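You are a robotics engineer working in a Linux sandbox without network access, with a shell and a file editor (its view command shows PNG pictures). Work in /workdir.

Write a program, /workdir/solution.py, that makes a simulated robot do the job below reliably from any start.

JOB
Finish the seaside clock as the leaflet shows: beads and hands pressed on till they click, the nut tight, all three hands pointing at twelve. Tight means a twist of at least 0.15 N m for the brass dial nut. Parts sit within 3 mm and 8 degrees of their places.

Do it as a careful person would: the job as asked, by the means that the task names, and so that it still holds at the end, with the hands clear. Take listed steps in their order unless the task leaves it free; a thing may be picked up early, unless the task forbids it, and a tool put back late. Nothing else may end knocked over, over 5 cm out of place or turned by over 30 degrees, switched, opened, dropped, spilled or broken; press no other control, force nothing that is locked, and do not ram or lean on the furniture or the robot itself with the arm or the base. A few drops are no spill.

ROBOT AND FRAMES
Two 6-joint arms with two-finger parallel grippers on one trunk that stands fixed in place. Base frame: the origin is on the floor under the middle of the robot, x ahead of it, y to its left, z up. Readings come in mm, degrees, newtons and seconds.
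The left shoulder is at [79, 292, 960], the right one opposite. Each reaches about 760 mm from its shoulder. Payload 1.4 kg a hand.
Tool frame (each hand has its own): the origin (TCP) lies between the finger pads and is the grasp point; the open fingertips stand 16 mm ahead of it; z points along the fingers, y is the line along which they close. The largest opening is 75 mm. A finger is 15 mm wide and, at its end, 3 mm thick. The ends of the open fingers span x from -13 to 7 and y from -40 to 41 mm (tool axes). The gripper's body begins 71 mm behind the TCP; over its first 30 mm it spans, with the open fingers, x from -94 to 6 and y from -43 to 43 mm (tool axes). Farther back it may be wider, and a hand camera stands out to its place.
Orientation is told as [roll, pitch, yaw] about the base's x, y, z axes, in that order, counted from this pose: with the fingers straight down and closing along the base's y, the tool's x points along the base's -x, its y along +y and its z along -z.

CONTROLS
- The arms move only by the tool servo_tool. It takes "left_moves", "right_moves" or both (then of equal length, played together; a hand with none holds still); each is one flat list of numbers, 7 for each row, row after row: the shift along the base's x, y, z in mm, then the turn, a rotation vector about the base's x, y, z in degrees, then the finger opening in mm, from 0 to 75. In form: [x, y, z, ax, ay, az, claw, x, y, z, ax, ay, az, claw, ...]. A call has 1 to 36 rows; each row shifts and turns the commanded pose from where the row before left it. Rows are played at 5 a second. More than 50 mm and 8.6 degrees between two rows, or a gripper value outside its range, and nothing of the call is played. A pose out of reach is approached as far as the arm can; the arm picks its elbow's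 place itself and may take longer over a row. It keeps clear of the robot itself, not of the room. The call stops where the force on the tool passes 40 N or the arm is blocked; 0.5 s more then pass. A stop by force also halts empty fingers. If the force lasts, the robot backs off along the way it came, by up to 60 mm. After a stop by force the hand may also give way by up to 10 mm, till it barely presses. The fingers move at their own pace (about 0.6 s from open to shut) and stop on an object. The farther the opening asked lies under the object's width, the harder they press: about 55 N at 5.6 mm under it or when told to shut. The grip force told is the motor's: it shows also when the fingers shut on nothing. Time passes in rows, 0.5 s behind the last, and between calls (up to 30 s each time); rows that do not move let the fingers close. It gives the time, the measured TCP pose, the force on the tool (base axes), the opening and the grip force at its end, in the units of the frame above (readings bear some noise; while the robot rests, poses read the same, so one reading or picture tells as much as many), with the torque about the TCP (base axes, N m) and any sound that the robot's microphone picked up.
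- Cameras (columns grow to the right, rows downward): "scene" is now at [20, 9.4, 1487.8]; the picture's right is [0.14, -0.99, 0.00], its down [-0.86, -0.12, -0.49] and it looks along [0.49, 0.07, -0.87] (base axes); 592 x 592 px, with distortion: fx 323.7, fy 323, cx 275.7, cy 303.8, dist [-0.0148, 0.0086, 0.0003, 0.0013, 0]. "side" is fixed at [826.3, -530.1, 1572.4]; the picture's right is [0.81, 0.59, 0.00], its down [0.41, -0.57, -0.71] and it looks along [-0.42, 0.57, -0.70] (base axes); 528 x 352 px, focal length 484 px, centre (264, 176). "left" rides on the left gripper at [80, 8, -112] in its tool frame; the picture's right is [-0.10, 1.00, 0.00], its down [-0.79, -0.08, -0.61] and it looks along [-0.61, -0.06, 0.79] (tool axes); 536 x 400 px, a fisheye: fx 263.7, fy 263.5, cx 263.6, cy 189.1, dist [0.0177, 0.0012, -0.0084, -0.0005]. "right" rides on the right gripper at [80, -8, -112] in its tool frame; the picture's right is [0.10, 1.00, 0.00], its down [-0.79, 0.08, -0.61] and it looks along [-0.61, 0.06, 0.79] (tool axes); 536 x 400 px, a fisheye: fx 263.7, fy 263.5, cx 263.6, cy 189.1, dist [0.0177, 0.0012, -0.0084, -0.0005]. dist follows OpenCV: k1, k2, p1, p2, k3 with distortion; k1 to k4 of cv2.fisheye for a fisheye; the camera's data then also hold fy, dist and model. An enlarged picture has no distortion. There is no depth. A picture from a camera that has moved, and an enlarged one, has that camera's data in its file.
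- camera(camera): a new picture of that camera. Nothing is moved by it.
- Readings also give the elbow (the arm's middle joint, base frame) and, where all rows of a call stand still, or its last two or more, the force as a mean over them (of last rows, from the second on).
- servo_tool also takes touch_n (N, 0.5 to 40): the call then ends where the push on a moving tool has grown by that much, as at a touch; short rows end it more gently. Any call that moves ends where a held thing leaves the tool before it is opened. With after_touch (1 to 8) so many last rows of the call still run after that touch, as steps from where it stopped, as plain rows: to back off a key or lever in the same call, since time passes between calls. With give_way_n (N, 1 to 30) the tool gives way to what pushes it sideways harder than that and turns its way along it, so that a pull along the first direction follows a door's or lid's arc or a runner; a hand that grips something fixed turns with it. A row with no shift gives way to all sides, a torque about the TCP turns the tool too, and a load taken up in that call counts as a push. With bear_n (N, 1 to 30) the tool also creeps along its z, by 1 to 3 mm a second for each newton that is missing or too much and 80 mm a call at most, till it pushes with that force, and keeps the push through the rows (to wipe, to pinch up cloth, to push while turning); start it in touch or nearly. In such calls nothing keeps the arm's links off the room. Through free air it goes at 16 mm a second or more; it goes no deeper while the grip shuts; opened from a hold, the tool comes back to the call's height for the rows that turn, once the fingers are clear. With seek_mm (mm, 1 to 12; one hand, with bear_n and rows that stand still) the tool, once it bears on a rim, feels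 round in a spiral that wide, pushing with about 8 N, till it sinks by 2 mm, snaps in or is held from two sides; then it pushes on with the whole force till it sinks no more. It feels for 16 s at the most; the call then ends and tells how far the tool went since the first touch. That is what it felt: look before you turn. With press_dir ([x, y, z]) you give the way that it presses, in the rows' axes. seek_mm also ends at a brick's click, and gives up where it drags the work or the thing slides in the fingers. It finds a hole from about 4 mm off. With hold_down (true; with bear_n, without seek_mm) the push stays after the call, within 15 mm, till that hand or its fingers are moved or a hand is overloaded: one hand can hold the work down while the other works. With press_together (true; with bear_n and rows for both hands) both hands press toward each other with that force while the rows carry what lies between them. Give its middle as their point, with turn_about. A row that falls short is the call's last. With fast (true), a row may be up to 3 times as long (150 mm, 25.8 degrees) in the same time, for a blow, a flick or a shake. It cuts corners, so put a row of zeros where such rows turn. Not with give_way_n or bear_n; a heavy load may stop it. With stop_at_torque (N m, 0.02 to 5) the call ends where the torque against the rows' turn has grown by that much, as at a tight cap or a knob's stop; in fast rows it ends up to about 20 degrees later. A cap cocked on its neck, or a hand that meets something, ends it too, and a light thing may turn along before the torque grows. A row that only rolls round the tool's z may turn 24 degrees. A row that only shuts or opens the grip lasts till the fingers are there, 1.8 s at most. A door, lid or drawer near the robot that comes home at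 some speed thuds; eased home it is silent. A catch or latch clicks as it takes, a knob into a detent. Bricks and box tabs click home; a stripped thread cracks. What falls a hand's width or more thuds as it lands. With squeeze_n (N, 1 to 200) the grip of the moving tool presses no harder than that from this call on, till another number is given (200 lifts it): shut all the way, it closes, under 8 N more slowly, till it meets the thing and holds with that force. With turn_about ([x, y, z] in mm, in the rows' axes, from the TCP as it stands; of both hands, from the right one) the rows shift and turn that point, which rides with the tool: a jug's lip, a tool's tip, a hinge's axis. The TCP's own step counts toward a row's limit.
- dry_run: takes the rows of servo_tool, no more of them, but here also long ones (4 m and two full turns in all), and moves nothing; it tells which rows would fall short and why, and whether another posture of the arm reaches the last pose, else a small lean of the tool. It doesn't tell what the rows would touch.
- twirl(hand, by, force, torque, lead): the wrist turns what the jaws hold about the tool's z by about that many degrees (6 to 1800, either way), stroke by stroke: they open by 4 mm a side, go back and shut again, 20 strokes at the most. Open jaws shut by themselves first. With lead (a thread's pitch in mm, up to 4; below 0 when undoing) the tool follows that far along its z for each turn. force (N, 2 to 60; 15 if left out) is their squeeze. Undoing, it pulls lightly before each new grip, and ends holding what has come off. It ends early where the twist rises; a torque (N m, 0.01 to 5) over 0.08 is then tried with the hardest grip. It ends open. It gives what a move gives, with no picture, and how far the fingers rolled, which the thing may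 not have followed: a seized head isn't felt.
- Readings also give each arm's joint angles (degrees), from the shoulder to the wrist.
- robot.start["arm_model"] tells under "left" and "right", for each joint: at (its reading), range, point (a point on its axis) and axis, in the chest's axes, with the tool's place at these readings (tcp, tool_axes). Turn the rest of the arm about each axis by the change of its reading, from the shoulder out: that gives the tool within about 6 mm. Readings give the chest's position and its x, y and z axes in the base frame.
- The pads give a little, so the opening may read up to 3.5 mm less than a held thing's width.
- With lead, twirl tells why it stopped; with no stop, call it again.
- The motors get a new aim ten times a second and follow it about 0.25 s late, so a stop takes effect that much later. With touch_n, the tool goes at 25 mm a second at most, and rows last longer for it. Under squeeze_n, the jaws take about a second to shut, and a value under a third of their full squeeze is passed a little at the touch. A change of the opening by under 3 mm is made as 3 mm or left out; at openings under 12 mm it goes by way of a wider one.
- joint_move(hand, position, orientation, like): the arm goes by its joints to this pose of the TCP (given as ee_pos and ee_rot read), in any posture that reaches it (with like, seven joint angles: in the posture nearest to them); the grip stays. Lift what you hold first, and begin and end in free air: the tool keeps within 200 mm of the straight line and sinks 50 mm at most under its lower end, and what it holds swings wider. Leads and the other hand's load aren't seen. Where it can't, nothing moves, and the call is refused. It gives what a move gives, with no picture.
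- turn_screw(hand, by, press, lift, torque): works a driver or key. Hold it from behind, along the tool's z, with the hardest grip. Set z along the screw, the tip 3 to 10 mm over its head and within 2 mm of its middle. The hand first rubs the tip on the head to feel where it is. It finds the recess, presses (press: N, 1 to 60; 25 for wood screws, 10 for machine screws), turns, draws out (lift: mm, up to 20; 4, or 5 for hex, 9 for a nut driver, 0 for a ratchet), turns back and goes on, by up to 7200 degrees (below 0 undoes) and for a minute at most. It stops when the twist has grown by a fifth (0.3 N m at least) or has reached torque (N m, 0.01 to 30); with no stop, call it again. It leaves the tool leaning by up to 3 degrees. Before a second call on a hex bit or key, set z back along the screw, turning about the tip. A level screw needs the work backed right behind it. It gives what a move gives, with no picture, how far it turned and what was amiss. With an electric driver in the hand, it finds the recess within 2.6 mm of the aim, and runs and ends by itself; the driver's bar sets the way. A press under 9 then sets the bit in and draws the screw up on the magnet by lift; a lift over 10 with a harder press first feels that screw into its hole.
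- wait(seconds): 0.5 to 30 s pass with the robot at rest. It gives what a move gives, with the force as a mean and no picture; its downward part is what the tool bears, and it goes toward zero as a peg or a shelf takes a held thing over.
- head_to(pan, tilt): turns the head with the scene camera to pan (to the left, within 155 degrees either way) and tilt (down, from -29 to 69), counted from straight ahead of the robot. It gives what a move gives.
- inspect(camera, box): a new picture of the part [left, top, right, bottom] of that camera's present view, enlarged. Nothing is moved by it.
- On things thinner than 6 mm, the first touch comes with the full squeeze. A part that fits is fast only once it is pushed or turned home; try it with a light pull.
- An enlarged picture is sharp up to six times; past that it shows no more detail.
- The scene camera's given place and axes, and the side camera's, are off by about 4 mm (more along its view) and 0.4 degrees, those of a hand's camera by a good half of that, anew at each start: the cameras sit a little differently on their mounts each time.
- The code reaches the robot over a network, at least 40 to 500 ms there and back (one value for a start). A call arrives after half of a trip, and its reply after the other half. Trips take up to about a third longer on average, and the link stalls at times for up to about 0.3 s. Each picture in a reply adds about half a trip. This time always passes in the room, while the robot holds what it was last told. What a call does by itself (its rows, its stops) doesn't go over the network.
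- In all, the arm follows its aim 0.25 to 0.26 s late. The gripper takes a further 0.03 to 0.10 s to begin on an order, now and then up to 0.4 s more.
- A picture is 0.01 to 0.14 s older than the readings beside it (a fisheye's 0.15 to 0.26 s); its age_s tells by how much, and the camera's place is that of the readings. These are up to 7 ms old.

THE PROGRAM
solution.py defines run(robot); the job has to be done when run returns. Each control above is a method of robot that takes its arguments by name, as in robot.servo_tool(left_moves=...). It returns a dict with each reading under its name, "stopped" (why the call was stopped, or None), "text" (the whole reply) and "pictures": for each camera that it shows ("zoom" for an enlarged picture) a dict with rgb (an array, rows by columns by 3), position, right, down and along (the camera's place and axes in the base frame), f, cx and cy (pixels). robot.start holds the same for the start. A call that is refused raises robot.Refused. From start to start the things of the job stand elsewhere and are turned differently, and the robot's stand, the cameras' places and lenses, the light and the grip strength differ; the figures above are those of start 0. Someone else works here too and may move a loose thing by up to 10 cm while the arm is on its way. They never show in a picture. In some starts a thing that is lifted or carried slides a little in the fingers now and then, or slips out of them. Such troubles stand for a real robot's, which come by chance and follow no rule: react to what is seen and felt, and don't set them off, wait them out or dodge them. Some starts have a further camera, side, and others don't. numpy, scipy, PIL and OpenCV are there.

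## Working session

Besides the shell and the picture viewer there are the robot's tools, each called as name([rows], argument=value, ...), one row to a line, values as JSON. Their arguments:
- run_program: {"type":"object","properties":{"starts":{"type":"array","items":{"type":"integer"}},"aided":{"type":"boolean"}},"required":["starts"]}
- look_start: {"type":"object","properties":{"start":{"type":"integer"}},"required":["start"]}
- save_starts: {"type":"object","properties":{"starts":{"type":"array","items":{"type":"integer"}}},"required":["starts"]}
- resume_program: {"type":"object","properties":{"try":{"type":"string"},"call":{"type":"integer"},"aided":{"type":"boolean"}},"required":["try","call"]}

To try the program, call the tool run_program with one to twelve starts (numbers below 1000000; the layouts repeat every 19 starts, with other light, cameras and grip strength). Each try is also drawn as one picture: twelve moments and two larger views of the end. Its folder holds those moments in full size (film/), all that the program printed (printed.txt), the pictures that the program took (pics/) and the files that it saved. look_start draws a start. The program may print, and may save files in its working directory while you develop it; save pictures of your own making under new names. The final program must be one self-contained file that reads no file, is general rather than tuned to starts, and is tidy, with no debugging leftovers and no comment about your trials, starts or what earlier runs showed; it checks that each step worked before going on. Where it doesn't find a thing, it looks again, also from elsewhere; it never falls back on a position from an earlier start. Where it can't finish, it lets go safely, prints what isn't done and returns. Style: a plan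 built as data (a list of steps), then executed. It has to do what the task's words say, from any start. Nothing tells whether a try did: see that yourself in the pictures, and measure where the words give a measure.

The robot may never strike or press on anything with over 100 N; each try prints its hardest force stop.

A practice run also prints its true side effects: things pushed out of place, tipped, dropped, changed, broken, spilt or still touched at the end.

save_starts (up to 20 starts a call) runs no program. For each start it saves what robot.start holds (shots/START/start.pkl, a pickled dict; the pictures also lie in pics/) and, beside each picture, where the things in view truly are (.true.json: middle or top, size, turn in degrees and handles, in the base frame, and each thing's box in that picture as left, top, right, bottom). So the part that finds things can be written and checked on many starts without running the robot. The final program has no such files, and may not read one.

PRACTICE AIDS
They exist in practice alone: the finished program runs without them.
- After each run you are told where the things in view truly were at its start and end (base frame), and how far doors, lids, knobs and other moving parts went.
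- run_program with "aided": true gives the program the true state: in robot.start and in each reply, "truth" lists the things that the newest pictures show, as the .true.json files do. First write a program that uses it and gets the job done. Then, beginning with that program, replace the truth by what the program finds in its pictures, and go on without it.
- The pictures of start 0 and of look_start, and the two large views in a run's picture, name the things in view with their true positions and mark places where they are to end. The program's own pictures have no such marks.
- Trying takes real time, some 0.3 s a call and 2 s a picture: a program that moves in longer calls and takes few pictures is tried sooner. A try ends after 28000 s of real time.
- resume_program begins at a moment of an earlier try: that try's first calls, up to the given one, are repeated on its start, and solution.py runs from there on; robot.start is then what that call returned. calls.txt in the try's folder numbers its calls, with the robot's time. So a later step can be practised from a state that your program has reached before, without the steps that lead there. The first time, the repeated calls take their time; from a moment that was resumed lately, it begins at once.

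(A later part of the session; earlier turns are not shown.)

run_program(starts=[0], aided=true)

```text
start 0: the program ran to its end; ended at 769 s after 542 calls; force stops 0; side effects: none; picture: runs/013_start0/film.png
truly, at the start (base frame, mm): white dial collar middle [273.0, 404.0, 761.0], turned -82.0 degrees; red flower bead middle [407.0, -160.0, 757.0], turned -82.0 degrees; pink flower bead middle [355.0, -27.0, 757.0], turned -65.0 degrees; white flower bead middle [456.0, -44.0, 757.0], turned -82.0 degrees; yellow flower bead middle [302.0, -253.0, 746.0], turned 39.0 degrees; white flower bead middle [392.0, -53.0, 757.0], turned -82.0 degrees; pink flower bead middle [505.0, -87.0, 757.0], turned -175.0 degrees; yellow flower bead middle [522.0, -8.0, 757.0], turned 152.0 degrees; pink flower bead middle [385.0, -119.0, 757.0], turned 171.0 degrees; white flower bead middle [319.0, -129.0, 757.0], turned -80.0 degrees; yellow flower bead middle [286.0, -76.0, 757.0], turned 147.0 degrees; white flower bead middle [451.0, -212.0, 746.0], turned 70.0 degrees; pink flower bead middle [385.0, 0.0, 757.0], turned -82.0 degrees; brass dial nut middle [257.0, 253.0, 755.0], turned 163.0 degrees; hour hand middle [382.0, 444.0, 762.0], turned -82.0 degrees; minute hand middle [402.0, 381.0, 762.0], turned -82.0 degrees
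truly, at the end (base frame, mm): white dial collar middle [413.0, 153.0, 776.0], turned -133.0 degrees; red flower bead middle [407.0, -160.0, 757.0], turned -82.0 degrees; pink flower bead middle [355.0, -27.0, 757.0], turned -65.0 degrees; white flower bead middle [456.0, -44.0, 757.0], turned -82.0 degrees; yellow flower bead middle [302.0, -253.0, 746.0], turned 39.0 degrees; white flower bead middle [392.0, -53.0, 757.0], turned -82.0 degrees; pink flower bead middle [505.0, -87.0, 757.0], turned -175.0 degrees; yellow flower bead middle [522.0, -8.0, 757.0], turned 152.0 degrees; pink flower bead middle [385.0, -119.0, 757.0], turned 171.0 degrees; white flower bead middle [319.0, -129.0, 757.0], turned -80.0 degrees; yellow flower bead middle [286.0, -76.0, 757.0], turned 147.0 degrees; white flower bead middle [451.0, -212.0, 746.0], turned 70.0 degrees; pink flower bead middle [384.0, 0.0, 757.0], turned -82.0 degrees; brass dial nut middle [413.0, 152.0, 784.0], turned 125.0 degrees; hour hand middle [432.0, 152.0, 791.0], turned -90.0 degrees; minute hand middle [440.0, 179.0, 776.0], turned -114.0 degrees
9,0.2,-1.3 -2.4,-0.0,-1.2 0.1,0.1,-0.1
  fit 0.56 0.76 [ 0.1 -0.2 -0.2 -0.  -0.  -0. ]
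  grip 11.8 55.1
  held 0.56 0.48 [-0.1 -0.2  0.2  2.1  5.6  0. ]
  held [ 2.4 -0.3 18.2] [-0.27 -0.03 -0.96]
  sight True [ 0.1 -0.6  0.3 -0.   0.  -0.1]
  held 0.56 0.52 [ 0.   0.1 -0.1  1.  -1.3 -0. ]
  settle True 4.2,-2.4,-9.3 -0.6,0.2,-1.8 0.7,-0.3,-0.0
  sight True [ 0.1  0.1 -0.1  0.  -0.1  0. ]
  settle False 0.6,-0.4,0.0 1.6,-0.6,0.2 0.8,-0.5,0.1 0.7,-0.6,0.2 0.4,-0.7,0.2 0.9,-0.6,0.3 0.6,-0.4,0.2 1.1,-0.4,0.6 0.6,-0.5,0.7 0.6,-0.6,0.6 0.6,-0.4,0.3
   hover [ 0.16  0.09 32.95] [2.0, -0.4, 0.7] [0.0, -0.01, -0.06]
   sunk [-0.24  0.24 32.06] [-2.2, 1.1, 3.5] [0.02, 0.05, -0.01]
   3 [-2.26  1.   31.52] [2.04, -1.43, 4.63] [0.03, 0.0, -0.01]
  settle True 1.4,-0.5,-2.2 -0.4,0.2,0.2
  sight True [0.3 0.3 0.2 0.1 0.  0. ]
  settle True -0.6,-0.2,0.1 -0.4,-0.3,-0.0 -0.3,-0.0,-0.5 -0.3,0.3,-0.2 -1.0,0.3,-0.2 -0.5,0.1,-0.2 -0.1,0.2,-0.2
   hover [ 1.06 -0.61 33.55] [-0.3, -0.2, -0.2] [0.03, -0.04, 0.0]
   sunk [ 0.32  0.13 33.06] [-0.4, 0.5, 1.8] [0.01, -0.01, 0.0]
   3 [-1.17  2.8  32.2 ] [-2.27, 0.95, 3.84] [-0.03, -0.04, 0.0]
  settle True 0.8,-0.1,-2.5 -0.3,0.2,-1.8 -0.3,-0.0,-0.3
  sight True [-0.1  0.1 -0.  -0.1 -0.  -0. ]
  settle True -0.3,-0.1,-0.3 -0.5,-0.0,-0.3 -0.5,-0.0,-0.3 -0.5,0.0,-0.3 -0.5,0.0,-0.3 -0.5,0.0,-0.3 -0.5,0.0,-0.3 -0.5,0.2,-0.5 -0.5,0.2,-0.5 -1.1,0.2,0.4 -0.2,-0.0,0.6
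   hover [ 0.9  -0.24 32.68] [0.3, -0.8, -0.2] [0.01, -0.03, -0.02]
   sunk [-1.13  0.74 28.19] [-0.2, -0.7, 1.5] [0.02, 0.05, 0.02]
   3 [-1.52  1.13 27.82] [1.1, -0.44, 6.44] [0.04, 0.03, -0.02]
   6 [-1.63  1.18 27.23] [1.52, -0.83, 9.08] [0.07, 0.02, 0.0]
   9 [-1.89  1.52 26.65] [1.89, -0.75, 12.52] [0.13, 0.0, 0.01]
   12 [-2.52  1.78 25.69] [1.88, -0.93, 14.53] [0.01, -0.02, -0.01]
   16 [-3.25  2.32 24.78] [-0.17, -1.29, 17.86] [0.04, -0.04, 0.03]
   20 [-15.94   7.59  13.35] [-0.38, -0.84, 16.0] [-0.09, -0.02, 0.03]
   25 [-18.32   8.65  10.42] [-0.08, -0.7, 25.66] [-0.12, -0.15, 0.03]
   0 [-13.01   6.28  15.77] [0.94, -0.33, 3.77] [0.0, -0.02, 0.01]
  sight True [ 0.2 -0.8  0.7 -0.1  0.  -0.1]
  held 0.4 0.37 [ 1.2 -0.3  1.5 -0.8  3.7  0. ]
   seen [-11.67   5.09  17.96] [0.94, -0.33, 3.77] [0.0, -0.02, 0.01]
   open [-13.37   5.57  17.28] [0.96, -0.62, 1.73] [0.01, 0.03, 0.02]
  sight True [-0.4  0.7 -1.   0.1  0.   0.1]
  after 0.54 0.45 [-5.1  1.4 -5.8 -0.6 -0.8  0. ]
  final [-5.15  1.35 21.74]
[0.09       0.7441396  0.45811625 0.36       0.27237072 0.29823696]
```

```bash
cd /workdir && wc -l runs/013_start0/printed.txt && cut -c1-220 runs/013_start0/printed.txt | sed -n '1,260p'
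```

```text
396 runs/013_start0/printed.txt
left mount [ 1.32  1.1  -0.89] stiction [0.18 0.7  0.3  0.18 0.25 0.25]
right mount [ 4.32  0.01 -1.72] stiction [0.18 0.7  0.3  0.18 0.25 0.25]
left True [-1.1  5.7 -2.3  3.5  1.6  0.1]
left True [ 0.9  1.1 -3.3  0.2  0.1  0.2]
left True [-0.1 -0.2  2.4 -0.   0.   0.1]
--- collar
  fit 0.85 0.87 [-1.7  5.7  0.5  0.2  0.1 -0. ]
  local [-104.9  274.9  -14.9]
  settle True 0.5,0.7,-0.4 0.9,0.8,0.3 -0.7,0.0,0.5
  fit 0.8 0.87 [ 0.3 -0.5 -0.3  0.2  0.1 -0. ]
  grip 31.4 55.1
  held 0.58 0.59 [-0.1 -0.  -0.   0.1  0.1  0. ]
  held [ 3.3 -0.2 17.8] [-0.18 -0.01 -0.98]
  sight True [ 0.1 -0.4  0.1  0.1  0.  -0.2]
  held 0.56 0.61 [-0.1  0.  -0.   0.5 -0.1 -0. ]
  settle True 1.2,-0.2,-6.9 -0.5,0.4,-0.2 -0.4,0.7,-0.4 -0.4,0.7,-0.4 -0.5,0.8,-0.4 -0.5,0.6,-0.5
  sight True [-0.   0.1 -0.1  0.  -0.   0.1]
   above [ 0.47 -0.44 35.19] [0.1, 0.1, 0.5] [0.0, 0.0, 0.0]
   down [-0.32 -0.38 15.55] [-5.6, 1.1, 1.2] [0.04, -0.08, -0.03]
   down [-0.21 -0.63 -1.2 ] [0.3, -0.3, 1.6] [0.06, 0.03, 0.0]
   3 [-0.11 -0.52 -1.59] [3.3, -1.49, 5.48] [0.05, 0.02, -0.04]
   0 [-0.04 -0.55 -1.1 ] [-0.69, 0.76, 0.16] [-0.02, -0.02, -0.01]
  sight True [ 0.4  0.7 -0.1 -0.1 -0.   0.1]
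  held 0.47 0.5 [-0.1  0.  -0.   0.  -0.5 -0. ]
   seen [ 0.29  0.21 -1.18] [-0.69, 0.76, 0.16] [-0.02, -0.02, -0.01]
   open [ 0.27 -0.14 -0.91] [1.01, -0.58, -0.22] [0.02, -0.02, 0.01]
  sight True [-0.1  0.1 -0.4  0.1  0.1  0. ]
  after 0.73 0.79 [-0.3  0.5 -0.6 -0.   0.1 -0. ]
  final [-0.25  0.51 -0.62]
--- nut
  fit 0.54 0.3 [-3.2  1.1  0.4 -0.   0.  -0. ]
  local [-142.3  124.4  -22. ]
  settle True 0.9,-0.6,0.1 0.1,0.2,-0.0
  fit 0.5 0.35 [ 0.   0.   0.4  0.   0.  -0. ]
  grip 22.7 55.2
  held 0.62 0.43 [-0.1 -0.6  0.1 -0.6  1.8 -0. ]
  held [ 1.4 -0.1 17.9] [-0.03  0.02 -1.  ]
  sight True [ 0.2 -0.5  0.2 -0.  -0.1 -0.1]
  held 0.54 0.4 [ 0.1  0.  -0.   0.2 -0.3 -0. ]
  settle True -0.9,0.7,-7.4 -1.8,0.9,-1.6 2.1,-0.9,-2.4 0.7,-0.3,1.4 -0.1,-0.3,0.3
  sight True [-0.3 -0.2 -0.4 -0.  -0.   0. ]
   above [-0.19  0.04 34.11] [3.6, -1.3, -1.0] [-0.01, -0.01, -0.02]
   down [-1.18  0.81 16.65] [-0.3, -0.1, 1.1] [0.03, -0.01, -0.03]
   down [-0.81 -0.09 10.1 ] [1.5, -1.0, 4.3] [-0.05, 0.08, -0.01]
   3 [-1.13  0.05  9.72] [1.85, -0.98, 5.42] [-0.01, 0.11, 0.02]
   0 [-1.04 -0.01 10.61] [2.19, -1.37, 0.3] [-0.01, 0.04, 0.01]
  sight True [ 0.6  0.2  0.7 -0.1 -0.1  0.2]
  held 0.43 0.36 [-0.1 -0.  -0.1 -0.   1.2 -0. ]
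   seen [-0.57  0.18 11.21] [2.19, -1.37, 0.3] [-0.01, 0.04, 0.01]
  sight True [-0.6 -0.6  0.1  0.1  0.1 -0.2]
  nut 0.58 0.42 [-0.4 -0.2 -0.5 -0.2  0.4  0. ]
  settle True 1.5,-0.3,-4.0 2.6,-0.9,0.1 0.6,0.0,-0.2
0 nut z 10.78 grip 22.4
   pressed [-0.79  0.37  9.11] [0.78, -0.64, 7.86] [-0.03, 0.04, 0.04]
      0 -9.9 [-1.  -0.5 -1.4] [2.9, -2.7, 6.6] [0.15, 0.11, 0.05] [ 0.2  1.3  1.5  2.2 -0.5 -0.6]
      1 -19.8 [-1.1 -0.6 -1.5] [1.4, -1.5, 5.7] [-0.14, -0.02, 0.07] [ 0.3  1.1  1.9  1.9 -0.5 -0.6]
      2 -29.9 [-1.2 -0.3 -1.2] [3.3, -2.3, 5.9] [0.02, 0.0, 0.07] [ 0.3  1.1  2.   1.9 -0.3 -0.5]
      3 -39.8 [-1.3 -0.4 -1.3] [4.0, -2.4, 6.2] [-0.05, 0.12, 0.07] [ 0.3  1.1  2.   2.1 -0.3 -0.6]
      4 -49.9 [-1.2 -0.1 -1.3] [4.4, -2.0, 5.4] [0.04, 0.13, 0.11] [ 0.3  1.3  1.7  2.5 -0.2 -0.4]
      5 -59.7 [-1.1 -0.2 -1. ] [-1.3, -1.1, 3.1] [-0.09, -0.04, 0.07] [ 0.3  1.2  0.8  2.8 -0.  -0.6]
      6 -70.2 [-1.4 -0.4 -2. ] [-3.1, -0.4, 6.2] [0.08, -0.17, 0.09] [ 0.3  2.4  1.3  2.2  0.3 -0.2]
      7 -79.9 [-1.4 -0.2 -2. ] [-2.4, -0.6, 7.4] [0.1, -0.18, 0.09] [ 0.3  2.3  1.4  1.9  0.3 -0.4]
      8 -89.6 [-1.6  0.  -1.8] [-2.9, -0.4, 6.9] [0.08, -0.06, 0.1] [ 0.2  2.5  1.1  2.1  0.5 -0.6]
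      9 -99.6 [-1.6  0.3 -1.9] [-2.6, -0.7, 7.6] [0.08, 0.13, 0.07] [ 0.2  2.5  1.1  1.8  0.6 -0.6]
  sight True [0.  0.  0.2 0.  0.  0. ]
  nut 0.58 0.34 [-0.2 -0.1 -0.3  0.2  0.4 -0. ]
  settle True -1.6,0.2,-2.6 -0.3,-0.3,0.5
1 nut z 10.44 grip 21.1
   pressed [-1.05  0.36  9.08] [0.05, 0.08, 7.65] [0.03, -0.08, -0.02]
      0 -9.5 [-1.1 -0.5 -1.2] [4.0, -1.3, 4.8] [-0.1, 0.09, 0.06] [ 0.3  1.1  2.   1.3 -0.6 -1. ]
      1 -19.6 [-1.1 -0.1 -1.2] [2.3, -2.4, 5.8] [0.07, -0.03, 0.09] [ 0.2  1.1  2.   1.6 -0.5 -0.7]
      2 -29.6 [-1.1 -0.1 -1.2] [2.8, -1.1, 4.1] [0.01, 0.0, 0.07] [ 0.3  1.3  1.6  2.2 -0.6 -0.7]
      3 -39.7 [-1.2 -0.1 -1.4] [-1.6, -0.6, 4.3] [0.13, -0.12, 0.12] [ 0.2  1.2  1.8  2.2 -0.2 -0.6]
      4 -49.8 [-1.1 -0.1 -1.3] [3.1, -1.3, 4.0] [0.0, -0.06, 0.04] [ 0.2  1.2  1.8  2.2 -0.2 -0.5]
      5 -60.0 [-1.5 -0.  -1.4] [-0.3, -1.5, 4.4] [0.02, -0.12, 0.03] [ 0.2  1.2  1.7  2.6  0.  -0.3]
      6 -69.7 [-1.2  0.1 -1.5] [-2.9, 0.2, 6.6] [0.07, -0.11, 0.09] [ 0.2  2.4  1.4  2.   0.  -0.6]
      7 -79.7 [-1.3  0.2 -1.8] [-3.9, 1.2, 7.4] [-0.07, -0.04, 0.01] [ 0.3  2.3  1.6  1.7  0.1 -0.5]
      8 -89.5 [-1.2  0.4 -2. ] [-2.5, -0.6, 7.2] [0.1, -0.07, 0.05] [ 0.1  2.3  1.4  1.8  0.4 -0.6]
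      9 -100.2 [-1.3  0.6 -2. ] [-3.3, 0.2, 7.2] [0.02, -0.19, 0.11] [0.  2.  2.  0.7 0.8 0.1]
  sight True [ 0.1 -0.1 -0.2  0.   0.   0.1]
  nut 0.57 0.42 [-0.2 -0.1 -0.2  0.2  0.5 -0. ]
  settle True -2.4,0.9,-3.7 -2.0,0.7,-2.4 0.6,-0.4,0.0
2 nut z 10.19 grip 22.1
   pressed [-0.72 -0.09  8.92] [0.22, 0.35, 9.07] [0.0, 0.0, -0.06]
      0 -9.7 [-0.7 -0.2 -1.1] [1.1, -2.0, 3.4] [0.06, -0.03, 0.06] [ 0.2  1.2  1.7  2.  -0.4 -0.7]
      1 -19.8 [-0.9 -0.3 -1.1] [1.7, -2.9, 5.4] [-0.01, -0.07, 0.1] [ 0.2  1.2  1.9  2.  -0.3 -0.6]
      2 -29.6 [-1.5 -0.4 -1.1] [4.5, -2.5, 4.9] [0.08, 0.03, -0.01] [ 0.3  1.1  2.   1.9 -0.4 -0.9]
      3 -39.7 [-1.8 -0.2 -1.3] [2.3, -2.6, 4.8] [0.12, 0.08, 0.06] [ 0.2  1.3  1.6  2.4 -0.1 -0.7]
      4 -49.7 [-1.5  0.  -1. ] [-0.1, -1.5, 1.7] [-0.05, -0.09, 0.05] [ 0.2  1.2  1.   2.2  0.  -0.6]
      5 -59.5 [-1.5  0.1 -0.8] [-2.0, 0.3, 1.8] [-0.02, -0.03, 0.07] [ 0.2  1.3  0.9  2.7  0.1 -0.8]
      6 -69.7 [-2.   0.3 -1.8] [-3.6, 1.1, 6.5] [0.08, -0.06, 0.09] [ 0.3  2.4  1.3  2.   0.1 -0.6]
      7 -79.7 [-1.7  0.9 -2. ] [-4.3, -0.3, 6.4] [0.13, -0.2, 0.08] [ 0.2  2.2  1.6  1.6  0.3 -0.4]
      8 -89.7 [-1.6  0.8 -2. ] [-3.1, 0.4, 7.4] [0.04, -0.12, 0.06] [ 0.1  2.5  1.   2.   0.6 -0.5]
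      9 -99.5 [-1.6  0.9 -2. ] [-2.0, -0.7, 7.7] [0.06, 0.06, 0.04] [ 0.2  2.5  1.1  1.7  0.4 -0.7]
  sight True [-0.1 -0.1  0.1  0.  -0.1 -0. ]
  nut 0.56 0.43 [-0.2 -0.1 -0.2  0.   0.3  0. ]
  settle True -0.8,0.7,-2.8 -0.3,0.3,-0.7
3 nut z 10.03 grip 22.1
   pressed [-0.81  0.26  8.57] [0.39, -0.03, 8.49] [0.11, 0.08, -0.01]
      0 -9.7 [-0.8 -0.2 -1. ] [4.5, -3.1, 5.6] [0.12, 0.08, 0.08] [ 0.2  1.3  1.6  2.1 -0.6 -0.6]
      1 -19.7 [-1.3 -0.3 -1.5] [2.3, -1.7, 4.8] [0.06, -0.09, 0.04] [ 0.1  1.2  1.7  2.1 -0.3 -0.7]
      2 -29.5 [-1.4 -0.2 -1.6] [2.3, -1.7, 6.3] [-0.01, -0.05, 0.03] [ 0.2  1.1  1.9  2.  -0.2 -0.9]
      3 -39.7 [-1.7 -0.3 -1.7] [-0.2, -1.3, 5.9] [0.09, 0.02, 0.08] [ 0.2  1.2  1.7  2.4 -0.1 -0.7]
      4 -49.6 [-1.7  0.1 -2. ] [-0.8, -1.6, 5.9] [0.08, -0.08, 0.09] [ 0.1  1.1  1.6  2.4  0.1 -0.6]
      5 -59.5 [-1.5 -0.1 -1.2] [-2.6, -0.2, 3.6] [-0.06, -0.09, 0.05] [ 0.2  1.1  1.1  2.5  0.  -0.9]
      6 -69.5 [-1.9 -0.  -2.1] [-2.1, -0.9, 8.4] [-0.06, -0.01, 0.09] [ 0.3  2.4  1.3  2.2  0.1 -0.8]
      7 -79.7 [-1.7  0.3 -2.2] [-3.2, -0.5, 8.5] [0.09, -0.1, 0.05] [ 0.2  2.1  1.7  1.5  0.4 -0.6]
      8 -89.6 [-1.6  0.4 -2.3] [-2.8, -0.2, 8.4] [0.02, -0.06, 0.05] [ 0.2  2.4  1.2  2.   0.5 -0.6]
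      9 -99.5 [-1.6  0.8 -2.2] [-2.8, 0.2, 7.4] [0.13, -0.04, 0.05] [ 0.1  2.4  1.3  1.6  0.7 -0.6]
  sight True [ 0.4 -0.2 -0.1 -0.  -0.  -0. ]
  nut 0.56 0.44 [-0.2 -0.1 -0.2  0.   0.3  0. ]
  settle False -0.9,-0.8,-1.1 -0.3,0.7,-1.3 -0.2,0.5,-1.3 -0.2,0.5,-1.3 -0.1,0.4,-1.2
4 nut z 9.81 grip 21.8
   pressed [-0.85  0.4   8.19] [-0.1, -0.15, 10.78] [0.05, 0.0, 0.04]
      0 -9.9 [-1.  -0.3 -1.2] [2.7, -2.6, 5.7] [0.07, -0.06, 0.08] [ 0.3  1.   2.1  1.5 -0.7 -0.5]
      1 -19.6 [-1.5 -0.1 -1.4] [0.8, -0.9, 5.3] [0.14, 0.05, 0.05] [ 0.4  1.3  1.6  2.2 -0.8 -0.8]
      2 -29.5 [-1.4 -0.2 -1.4] [2.0, -1.5, 6.0] [-0.08, -0.1, 0.08] [ 0.4  1.1  2.   1.9 -0.7 -0.9]
      3 -39.6 [-1.3 -0.  -1.6] [2.2, -0.9, 5.6] [-0.15, -0.06, 0.09] [ 0.4  1.2  1.7  2.3 -0.7 -0.8]
      4 -49.8 [-1.5  0.1 -1.6] [1.1, -0.8, 5.0] [-0.06, -0.14, 0.06] [ 0.3  1.3  1.4  2.5 -0.3 -0.5]
      5 -59.9 [-0.9  0.2 -1.3] [-1.9, -0.1, 3.2] [0.03, -0.18, 0.09] [ 0.2  1.1  0.8  2.8 -0.  -0.4]
      6 -69.8 [-1.   0.4 -2.1] [-3.2, 0.5, 7.4] [-0.05, -0.05, 0.08] [ 0.2  2.5  1.1  2.5  0.  -0.5]
      7 -79.9 [-0.9  0.5 -2.2] [-3.5, 0.3, 8.7] [0.05, -0.04, 0.08] [ 0.2  2.4  1.1  2.3  0.2 -0.3]
      8 -89.5 [-1.   0.4 -2. ] [-1.9, -0.4, 7.4] [0.0, -0.05, 0.07] [ 0.3  2.4  1.3  1.9  0.1 -0.7]
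      9 -99.7 [-1.   0.6 -2. ] [-3.2, 0.2, 7.6] [0.09, -0.04, 0.04] [ 0.3  2.4  1.2  1.7  0.3 -0.5]
  sight True [-0.  -0.1  0.1  0.  -0.   0. ]
  nut 0.54 0.37 [-0.2 -0.1 -0.2  0.2  0.5 -0. ]
  settle True -0.8,0.7,-2.5 -0.3,0.2,0.5
5 nut z 9.6 grip 22.4
   pressed [-1.    0.32  8.15] [1.46, -0.54, 10.29] [0.09, 0.12, -0.01]
      0 -9.7 [-1.5 -0.4 -1. ] [1.7, -2.0, 6.2] [0.02, -0.07, 0.03] [ 0.3  1.2  1.9  1.5 -0.6 -0.7]
      1 -19.8 [-1.4 -0.2 -1. ] [2.4, -2.9, 6.4] [0.13, 0.04, 0.09] [ 0.3  1.4  1.5  2.1 -0.6 -0.7]
      2 -29.8 [-1.7 -0.2 -1. ] [2.2, -2.2, 5.4] [0.12, 0.04, 0.06] [ 0.3  1.3  1.7  2.1 -0.5 -0.6]
      3 -39.7 [-2.1  0.2 -1.4] [2.7, -1.8, 4.7] [-0.05, -0.01, 0.02] [ 0.3  1.3  1.7  2.2 -0.4 -0.7]
      4 -49.6 [-2.2  0.6 -1.5] [1.9, -2.2, 4.7] [0.0, 0.03, 0.06] [ 0.2  1.2  1.7  2.1 -0.3 -0.7]
      5 -59.7 [-2.1  0.6 -1.3] [-0.1, 0.2, 4.9] [0.02, 0.02, 0.08] [ 0.2  1.3  0.8  2.6 -0.1 -0.5]
      6 -69.7 [-2.3  1.1 -1.7] [-3.7, 0.7, 7.4] [0.04, -0.07, 0.05] [ 0.1  2.6  1.1  2.1  0.1 -0.5]
      7 -79.7 [-2.2  1.1 -1.9] [-3.4, 1.3, 8.7] [0.08, -0.02, 0.06] [ 0.   2.7  0.7  2.5  0.4 -0.4]
      8 -89.8 [-1.9  1.5 -2.1] [-3.8, -0.3, 8.9] [0.01, -0.06, 0.09] [ 0.1  2.3  1.4  1.5  0.4 -0.3]
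      9 -99.6 [-1.5  1.5 -2.3] [-3.1, 0.3, 8.2] [0.0, -0.03, 0.04] [ 0.1  2.3  1.4  1.4  0.3 -0.5]
  sight True [-0.1 -0.1 -0.1 -0.1  0.1  0. ]
  nut 0.56 0.42 [-0.2 -0.1 -0.2  0.1  0.3 -0. ]
  settle True -1.0,-0.1,-2.1 0.8,-0.8,2.1 -0.6,-0.1,-0.4
6 nut z 9.42 grip 22.1
   pressed [-0.79  0.31  7.74] [1.27, -0.55, 8.52] [-0.02, 0.03, -0.06]
      0 -9.7 [-0.9 -0.1 -1.4] [2.4, -2.3, 5.5] [0.07, 0.04, 0.05] [ 0.3  1.3  1.5  2.1 -0.8 -0.8]
      1 -19.7 [-0.9 -0.3 -1.3] [3.8, -3.0, 3.8] [0.03, 0.1, 0.06] [ 0.2  1.3  1.6  2.3 -0.5 -0.7]
      2 -29.4 [-1.1 -0.2 -1.8] [2.4, -2.1, 4.4] [0.07, -0.02, 0.05] [ 0.3  1.1  1.7  2.3 -0.6 -1. ]
      3 -39.8 [-1.8 -0.  -1.5] [3.2, -1.7, 4.9] [0.09, 0.06, 0.03] [ 0.2  1.2  1.7  2.3  0.  -0.5]
      4 -49.8 [-1.9  0.2 -1.6] [3.2, -2.3, 5.5] [0.12, 0.09, 0.08] [ 0.1  1.2  1.5  2.3  0.1 -0.5]
      5 -59.6 [-1.5  0.4 -1.2] [-1.1, 0.4, 3.7] [-0.06, -0.02, 0.06] [ 0.2  1.1  1.   2.4  0.  -0.7]
      6 -69.8 [-1.8  0.6 -2.1] [-3.7, -0.1, 6.3] [0.01, -0.08, 0.08] [ 0.1  2.3  1.5  1.8  0.3 -0.4]
      7 -79.8 [-1.6  0.8 -2.1] [-2.7, 0.0, 5.1] [0.07, -0.05, 0.1] [ 0.1  2.4  1.3  1.9  0.3 -0.3]
      8 -89.8 [-1.5  1.  -2.3] [-2.6, -0.1, 7.6] [0.07, -0.08, 0.03] [ 0.1  2.3  1.4  1.6  0.5 -0.3]
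      9 -99.9 [-1.5  1.2 -2.4] [-3.1, 1.5, 7.2] [0.04, -0.15, 0.04] [ 0.1  2.1  1.6  1.1  0.5 -0.2]
  sight True [ 0.1 -0.2  0.3  0.  -0.   0.1]
  nut 0.54 0.44 [-0.2 -0.1 -0.2  0.2  0.2 -0. ]
  settle True -2.0,0.4,-3.0 -0.2,-0.4,0.6
7 nut z 9.26 grip 22.1
   pressed [-0.91  0.18  7.81] [0.33, -0.56, 7.64] [0.02, -0.07, 0.02]
      0 -9.8 [-1.3 -0.4 -1.4] [3.9, -1.6, 4.5] [0.04, 0.02, 0.05] [ 0.2  1.2  1.7  1.8 -0.4 -0.6]
      1 -19.5 [-1.6 -0.4 -1.3] [3.4, -1.5, 4.5] [-0.04, -0.04, 0.04] [ 0.1  1.   2.1  1.5 -0.2 -0.8]
      2 -29.7 [-1.7 -0.1 -1.4] [2.3, -1.1, 3.3] [-0.13, -0.11, 0.04] [ 0.2  1.1  1.9  1.9 -0.2 -0.6]
      3 -39.7 [-1.8 -0.  -1.5] [1.0, -1.4, 5.2] [0.1, 0.02, 0.0] [ 0.1  1.2  1.7  2.3  0.  -0.6]
      4 -49.9 [-1.7  0.4 -1.2] [1.6, -1.0, 4.5] [0.21, 0.01, 0.03] [ 0.   1.2  1.6  2.2  0.2 -0.4]
      5 -59.9 [-1.7  0.4 -1. ] [-0.7, -0.9, 3.0] [-0.02, 0.03, 0.08] [ 0.   1.3  0.9  2.5  0.4 -0.3]
      6 -69.7 [-1.9  0.5 -1.8] [-3.1, 0.1, 7.6] [0.1, 0.0, 0.09] [ 0.1  2.7  0.9  2.5  0.4 -0.5]
      7 -79.9 [-1.6  1.  -1.9] [-3.1, 0.3, 6.8] [0.09, -0.06, 0.08] [ 0.   2.2  1.6  1.5  0.5 -0.2]
      8 -89.8 [-1.7  1.  -1.9] [-2.5, -0.4, 6.1] [0.09, -0.1, 0.08] [ 0.   2.2  1.7  1.2  0.7 -0.2]
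      9 -99.9 [-1.6  1.1 -1.9] [-3.1, 0.6, 7.4] [-0.04, -0.03, 0.03] [-0.   2.3  1.3  1.4  0.8 -0.2]
  sight True [ 0.2  0.1 -0.  -0.  -0.  -0. ]
  nut 0.56 0.4 [-0.2 -0.1 -0.2  0.1  0.1 -0. ]
  settle True -2.3,-0.5,-3.2 -0.8,-0.0,-0.1
8 nut z 9.09 grip 22.1
   pressed [-1.13  0.38  7.94] [-0.68, 0.18, 8.24] [0.11, -0.01, -0.01]
      0 -10.0 [-1.2  0.2 -0.8] [2.0, -2.4, 4.6] [0.11, 0.05, 0.06] [ 0.3  1.3  1.7  1.7 -0.7 -0.5]
      1 -19.7 [-1.6  0.1 -1. ] [2.6, -1.8, 5.3] [0.14, 0.03, 0.04] [ 0.2  1.4  1.5  2.1 -0.5 -0.7]
      2 -29.7 [-1.6  0.3 -1.3] [1.9, -2.0, 4.9] [0.07, 0.01, 0.02] [ 0.1  1.2  1.9  1.9 -0.2 -0.6]
      3 -39.9 [-1.8  0.6 -1. ] [1.9, -1.8, 4.5] [0.03, -0.01, 0.11] [ 0.   1.2  1.9  1.8  0.  -0.4]
      4 -49.8 [-1.7  0.8 -1.1] [3.2, -1.1, 4.6] [0.1, 0.0, 0.05] [ 0.   1.2  1.8  2.   0.  -0.5]
      5 -59.8 [-1.3  0.8 -0.8] [-1.8, -0.5, 2.8] [-0.05, -0.06, 0.07] [ 0.   1.1  1.   2.3  0.1 -0.4]
      6 -70.0 [-1.3  1.1 -1.5] [0.1, -1.1, 7.3] [0.09, -0.09, 0.1] [ 0.1  2.4  1.4  1.8  0.2 -0.2]
      7 -79.7 [-1.5  1.  -1.7] [-3.2, 0.5, 6.2] [-0.02, -0.02, 0.04] [ 0.1  2.5  1.1  2.   0.3 -0.4]
      8 -89.9 [-1.2  1.4 -1.6] [-3.3, -0.2, 6.2] [0.15, -0.14, 0.05] [ 0.1  2.3  1.5  1.4  0.3 -0.3]
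      9 -99.8 [-1.1  1.6 -1.6] [-3.5, 0.2, 7.7] [0.03, -0.11, 0.05] [ 0.1  2.1  1.9  0.7  0.4 -0.3]
  sight True [-0.  -0.3 -0.3  0.   0.  -0. ]
  nut 0.52 0.42 [-0.2 -0.1 -0.3  0.2  0.2  0. ]
  settle True -2.5,1.1,-3.3 -1.7,0.8,-2.3 -0.2,-0.2,0.6
9 nut z 8.84 grip 22.1
   pressed [-0.74 -0.04  7.28] [-0.96, 0.22, 8.26] [-0.03, -0.12, 0.01]
      0 -10.1 [-1.  -0.5 -1.3] [3.0, -1.4, 6.3] [0.13, 0.01, 0.04] [ 0.2  1.2  1.8  1.8 -0.4 -0.4]
      1 -20.0 [-1.7 -0.6 -1.4] [2.5, -1.7, 4.6] [0.08, -0.04, 0.03] [ 0.3  1.1  1.9  1.8 -0.4 -0.5]
      2 -30.1 [-1.7 -0.4 -1.3] [2.1, -3.3, 6.2] [0.14, 0.04, 0.06] [ 0.2  1.2  1.8  2.1 -0.2 -0.4]
      3 -39.7 [-1.8 -0.3 -1.4] [2.4, -2.4, 6.2] [0.08, 0.04, 0.06] [ 0.2  1.2  1.7  2.2 -0.2 -0.8]
      4 -49.8 [-1.9  0.2 -1.6] [0.2, -1.1, 5.5] [0.07, -0.02, 0.07] [ 0.2  1.1  1.7  2.  -0.1 -0.6]
      5 -59.9 [-1.9  0.4 -1.5] [0.7, -1.3, 3.8] [0.07, -0.02, 0.09] [ 0.1  1.3  0.8  2.7  0.2 -0.4]
      6 -69.6 [-2.1  0.5 -2. ] [-2.0, 0.6, 7.6] [-0.03, -0.08, 0.07] [ 0.2  2.5  1.2  2.2  0.1 -0.7]
      7 -79.6 [-2.2  0.6 -2. ] [-3.2, 0.5, 6.7] [0.06, -0.14, 0.1] [ 0.2  2.4  1.2  2.   0.2 -0.7]
      8 -89.7 [-2.   1.1 -2.3] [-2.9, 0.2, 8.3] [0.07, 0.03, 0.05] [ 0.1  2.5  0.9  2.1  0.3 -0.5]
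      9 -99.7 [-2.   1.4 -2.3] [-3.0, 0.4, 6.8] [-0.01, 0.0, 0.06] [ 0.2  2.4  1.1  1.6  0.2 -0.5]
  sight True [ 0.  -0.2 -0.2 -0.1  0.1  0. ]
  nut 0.56 0.39 [-0.2 -0.1 -0.2  0.1  0.1  0. ]
  settle True 0.4,-0.7,-2.4 -1.6,0.4,-0.8 1.2,-0.9,-0.7 0.4,-0.5,-0.9
10 nut z 8.67 grip 22.1
   pressed [-0.57 -0.01  7.48] [2.6, -1.51, 10.82] [0.15, 0.1, 0.03]
      0 -9.8 [-1.2 -0.3 -1.1] [-0.9, -0.8, 6.1] [0.19, 0.01, 0.07] [ 0.3  1.4  1.5  2.3 -0.7 -0.8]
      1 -19.8 [-1.3 -0.6 -0.9] [1.9, -2.0, 6.0] [0.03, -0.02, 0.07] [ 0.4  1.4  1.6  2.3 -0.6 -0.7]
      2 -30.1 [-1.6 -0.4 -1. ] [2.9, -2.5, 6.4] [0.14, 0.03, 0.07] [ 0.3  1.3  1.8  2.2 -0.4 -0.5]
      3 -40.0 [-2.3  0.1 -1.5] [2.0, -1.7, 5.2] [-0.11, -0.1, 0.02] [ 0.4  1.2  1.7  2.2 -0.5 -0.5]
      4 -49.9 [-2.5  0.5 -1.2] [1.4, -2.8, 5.4] [0.07, -0.02, 0.03] [ 0.2  1.4  1.5  2.3 -0.  -0.5]
      5 -59.7 [-2.2  0.8 -0.9] [-1.4, -0.7, 3.3] [0.04, -0.05, 0.06] [ 0.2  1.4  0.6  2.7 -0.1 -0.6]
      6 -69.6 [-2.2  1.  -2. ] [-2.0, 0.3, 7.9] [-0.01, 0.02, 0.08] [ 0.1  2.5  1.1  2.1  0.2 -0.6]
      7 -79.8 [-2.1  1.3 -2. ] [-1.8, 0.0, 7.4] [0.17, -0.03, 0.11] [ 0.1  2.6  1.   2.   0.3 -0.4]
      8 -89.9 [-1.9  1.6 -1.9] [-3.3, 0.3, 8.6] [0.05, -0.04, 0.05] [ 0.1  2.4  1.4  1.4  0.3 -0.2]
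      9 -99.8 [-2.   1.6 -2.1] [-3.5, -0.2, 7.8] [0.09, -0.15, 0.09] [ 0.1  2.4  1.2  1.3  0.4 -0.3]
  sight True [ 0.2 -0.1  0.2  0.  -0.  -0. ]
  nut 0.55 0.47 [-0.2 -0.1 -0.2  0.2  0.3  0. ]
  settle True -1.3,-0.4,-2.3 0.5,-0.2,0.9
11 nut z 8.43 grip 22.1
   pressed [-0.97 -0.02  6.65] [0.39, -0.11, 9.49] [0.02, 0.05, 0.01]
      0 -10.0 [-1.  -0.3 -1.2] [2.3, -2.1, 6.7] [0.2, 0.0, 0.03] [ 0.1  1.3  1.5  2.2 -0.3 -0.4]
      1 -20.0 [-1.7 -0.4 -1.7] [3.2, -2.7, 6.1] [0.14, 0.01, 0.04] [ 0.2  1.2  1.6  2.3 -0.3 -0.5]
      2 -29.8 [-2.1 -0.3 -1.7] [3.2, -0.9, 5.4] [-0.17, -0.04, 0.08] [ 0.3  1.2  1.7  2.2 -0.3 -0.7]
      3 -39.6 [-2.1  0.1 -1.6] [2.5, -2.0, 5.0] [0.03, -0.03, 0.06] [ 0.3  1.3  1.5  2.5 -0.4 -0.8]
      4 -49.9 [-2.   0.4 -1.6] [0.0, -1.5, 3.6] [0.07, -0.07, 0.1] [ 0.2  1.2  0.9  2.3  0.  -0.4]
      5 -59.9 [-2.2  0.6 -1.7] [-1.6, -0.2, 2.6] [0.03, -0.08, 0.06] [ 0.2  1.3  0.7  2.6  0.1 -0.4]
      6 -69.9 [-2.1  0.8 -2. ] [-3.3, -0.2, 8.4] [0.05, -0.07, 0.04] [ 0.1  2.5  1.1  2.1  0.3 -0.4]
      7 -79.9 [-2.   1.1 -2.1] [-3.4, 0.3, 8.3] [0.03, -0.04, 0.07] [ 0.1  2.5  1.1  2.   0.4 -0.3]
      8 -89.9 [-2.   1.4 -2.2] [-1.8, 1.0, 7.7] [0.07, -0.11, 0.03] [ 0.1  2.1  1.7  1.   0.4 -0.2]
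      9 -99.9 [-1.9  1.6 -2.2] [-2.3, 0.5, 7.6] [-0.01, -0.13, 0.05] [ 0.1  2.3  1.4  1.1  0.4 -0.2]
  sight True [ 0.2 -0.  -0.3  0.1 -0.   0.1]
  nut 0.54 0.42 [-0.2 -0.1 -0.2  0.1  0.2  0. ]
  settle True -1.4,-0.5,-2.0 0.1,-0.1,1.1 -0.8,0.4,1.1
12 nut z 8.25 grip 22.4
   pressed [-0.7   0.32  6.66] [-0.61, -0.07, 8.64] [0.09, 0.01, 0.01]
      0 -9.7 [-1.3 -0.5 -1.4] [4.0, -3.1, 5.4] [0.09, -0.04, 0.09] [ 0.3  1.1  1.9  1.6 -0.7 -0.8]
      1 -20.0 [-1.4 -0.3 -1.3] [2.8, -1.4, 5.4] [0.14, 0.02, 0.02] [ 0.3  1.2  1.8  2.  -0.5 -0.5]
      2 -29.9 [-1.6 -0.1 -1.2] [2.8, -2.8, 5.7] [0.14, 0.06, 0.05] [ 0.2  1.3  1.6  2.4 -0.3 -0.6]
      3 -39.8 [-1.6  0.1 -1.6] [1.2, -2.1, 6.2] [0.12, 0.01, 0.1] [ 0.2  1.1  1.8  2.2 -0.3 -0.6]
      4 -49.8 [-1.8  0.6 -1.6] [0.7, -1.0, 5.6] [0.01, -0.07, 0.05] [ 0.1  1.2  1.6  2.3 -0.  -0.5]
      5 -59.6 [-2.3  0.8 -1.1] [-2.1, -0.2, 2.7] [0.01, -0.07, 0.09] [ 0.3  1.2  0.9  2.2 -0.3 -0.8]
      6 -69.9 [-2.5  1.3 -1.9] [-3.7, 0.3, 7.0] [0.08, -0.05, 0.05] [ 0.1  2.4  1.4  1.5  0.2 -0.3]
      7 -79.8 [-2.2  1.5 -2. ] [-3.9, -0.1, 8.6] [0.05, -0.05, 0.07] [ 0.1  2.2  1.6  1.2  0.2 -0.4]
      8 -89.9 [-2.1  1.7 -2.1] [-3.9, 1.0, 8.8] [0.06, -0.14, 0.05] [ 0.2  2.2  1.6  1.1  0.1 -0.3]
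      9 -99.9 [-1.7  2.4 -2.2] [-2.9, 0.2, 8.9] [0.08, -0.12, 0.12] [ 0.1  2.3  1.3  1.1  0.2 -0.2]
  sight True [-0.1 -0.2  0.2 -0.  -0.  -0.1]
  nut 0.53 0.45 [-0.2 -0.1 -0.2  0.1  0.1  0. ]
  settle False -1.7,0.6,-2.3 -1.6,0.5,0.2 -1.4,0.4,0.2 -1.4,0.4,0.2 -1.5,0.5,0.1
13 nut z 8.09 grip 22.1
   pressed [-0.76  0.25  6.83] [0.43, 0.22, 8.75] [-0.01, -0.04, -0.01]
      0 -9.9 [-1.4 -0.1 -1.4] [3.3, -3.1, 5.2] [0.06, 0.01, 0.03] [ 0.3  1.2  1.7  1.9 -0.7 -0.6]
      1 -20.2 [-1.7  0.1 -1.5] [2.9, -2.0, 4.1] [0.04, -0.02, 0.07] [ 0.3  1.2  1.6  2.2 -0.6 -0.4]
      2 -30.0 [-2.   0.4 -1.4] [2.7, -2.0, 4.9] [-0.14, -0.08, 0.04] [ 0.3  1.1  1.9  1.9 -0.4 -0.5]
      3 -39.8 [-2.1  0.6 -1.7] [1.2, -2.0, 6.0] [-0.01, -0.03, 0.01] [ 0.3  1.4  1.4  2.7 -0.5 -0.6]
      4 -49.9 [-2.1  0.9 -1.7] [-2.2, 0.9, 2.5] [0.0, -0.13, 0.05] [ 0.2  1.3  0.7  2.5 -0.3 -0.5]
      5 -60.0 [-2.   1.3 -1.5] [-1.3, -1.2, 2.9] [0.02, 0.01, 0.02] [ 0.2  1.4  0.6  2.7 -0.1 -0.3]
      6 -70.0 [-1.8  1.4 -1.9] [-3.4, -0.7, 7.3] [0.14, -0.11, 0.08] [ 0.2  2.6  1.   2.2 -0.1 -0.3]
      7 -79.8 [-1.8  1.6 -1.9] [-1.7, 0.9, 7.7] [-0.06, 0.05, 0.07] [ 0.2  2.7  0.7  2.4  0.1 -0.4]
      8 -90.1 [-2.   1.8 -2.2] [-2.8, -0.5, 6.7] [0.05, 0.04, 0.06] [ 0.1  2.7  0.7  2.2  0.2 -0.1]
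      9 -100.0 [-1.9  1.9 -2.2] [-4.2, 0.9, 7.4] [-0.02, -0.1, 0.12] [ 0.2  2.6  0.8  1.8  0.1 -0.2]
  sight True [0.1 0.1 0.1 0.1 0.  0. ]
```

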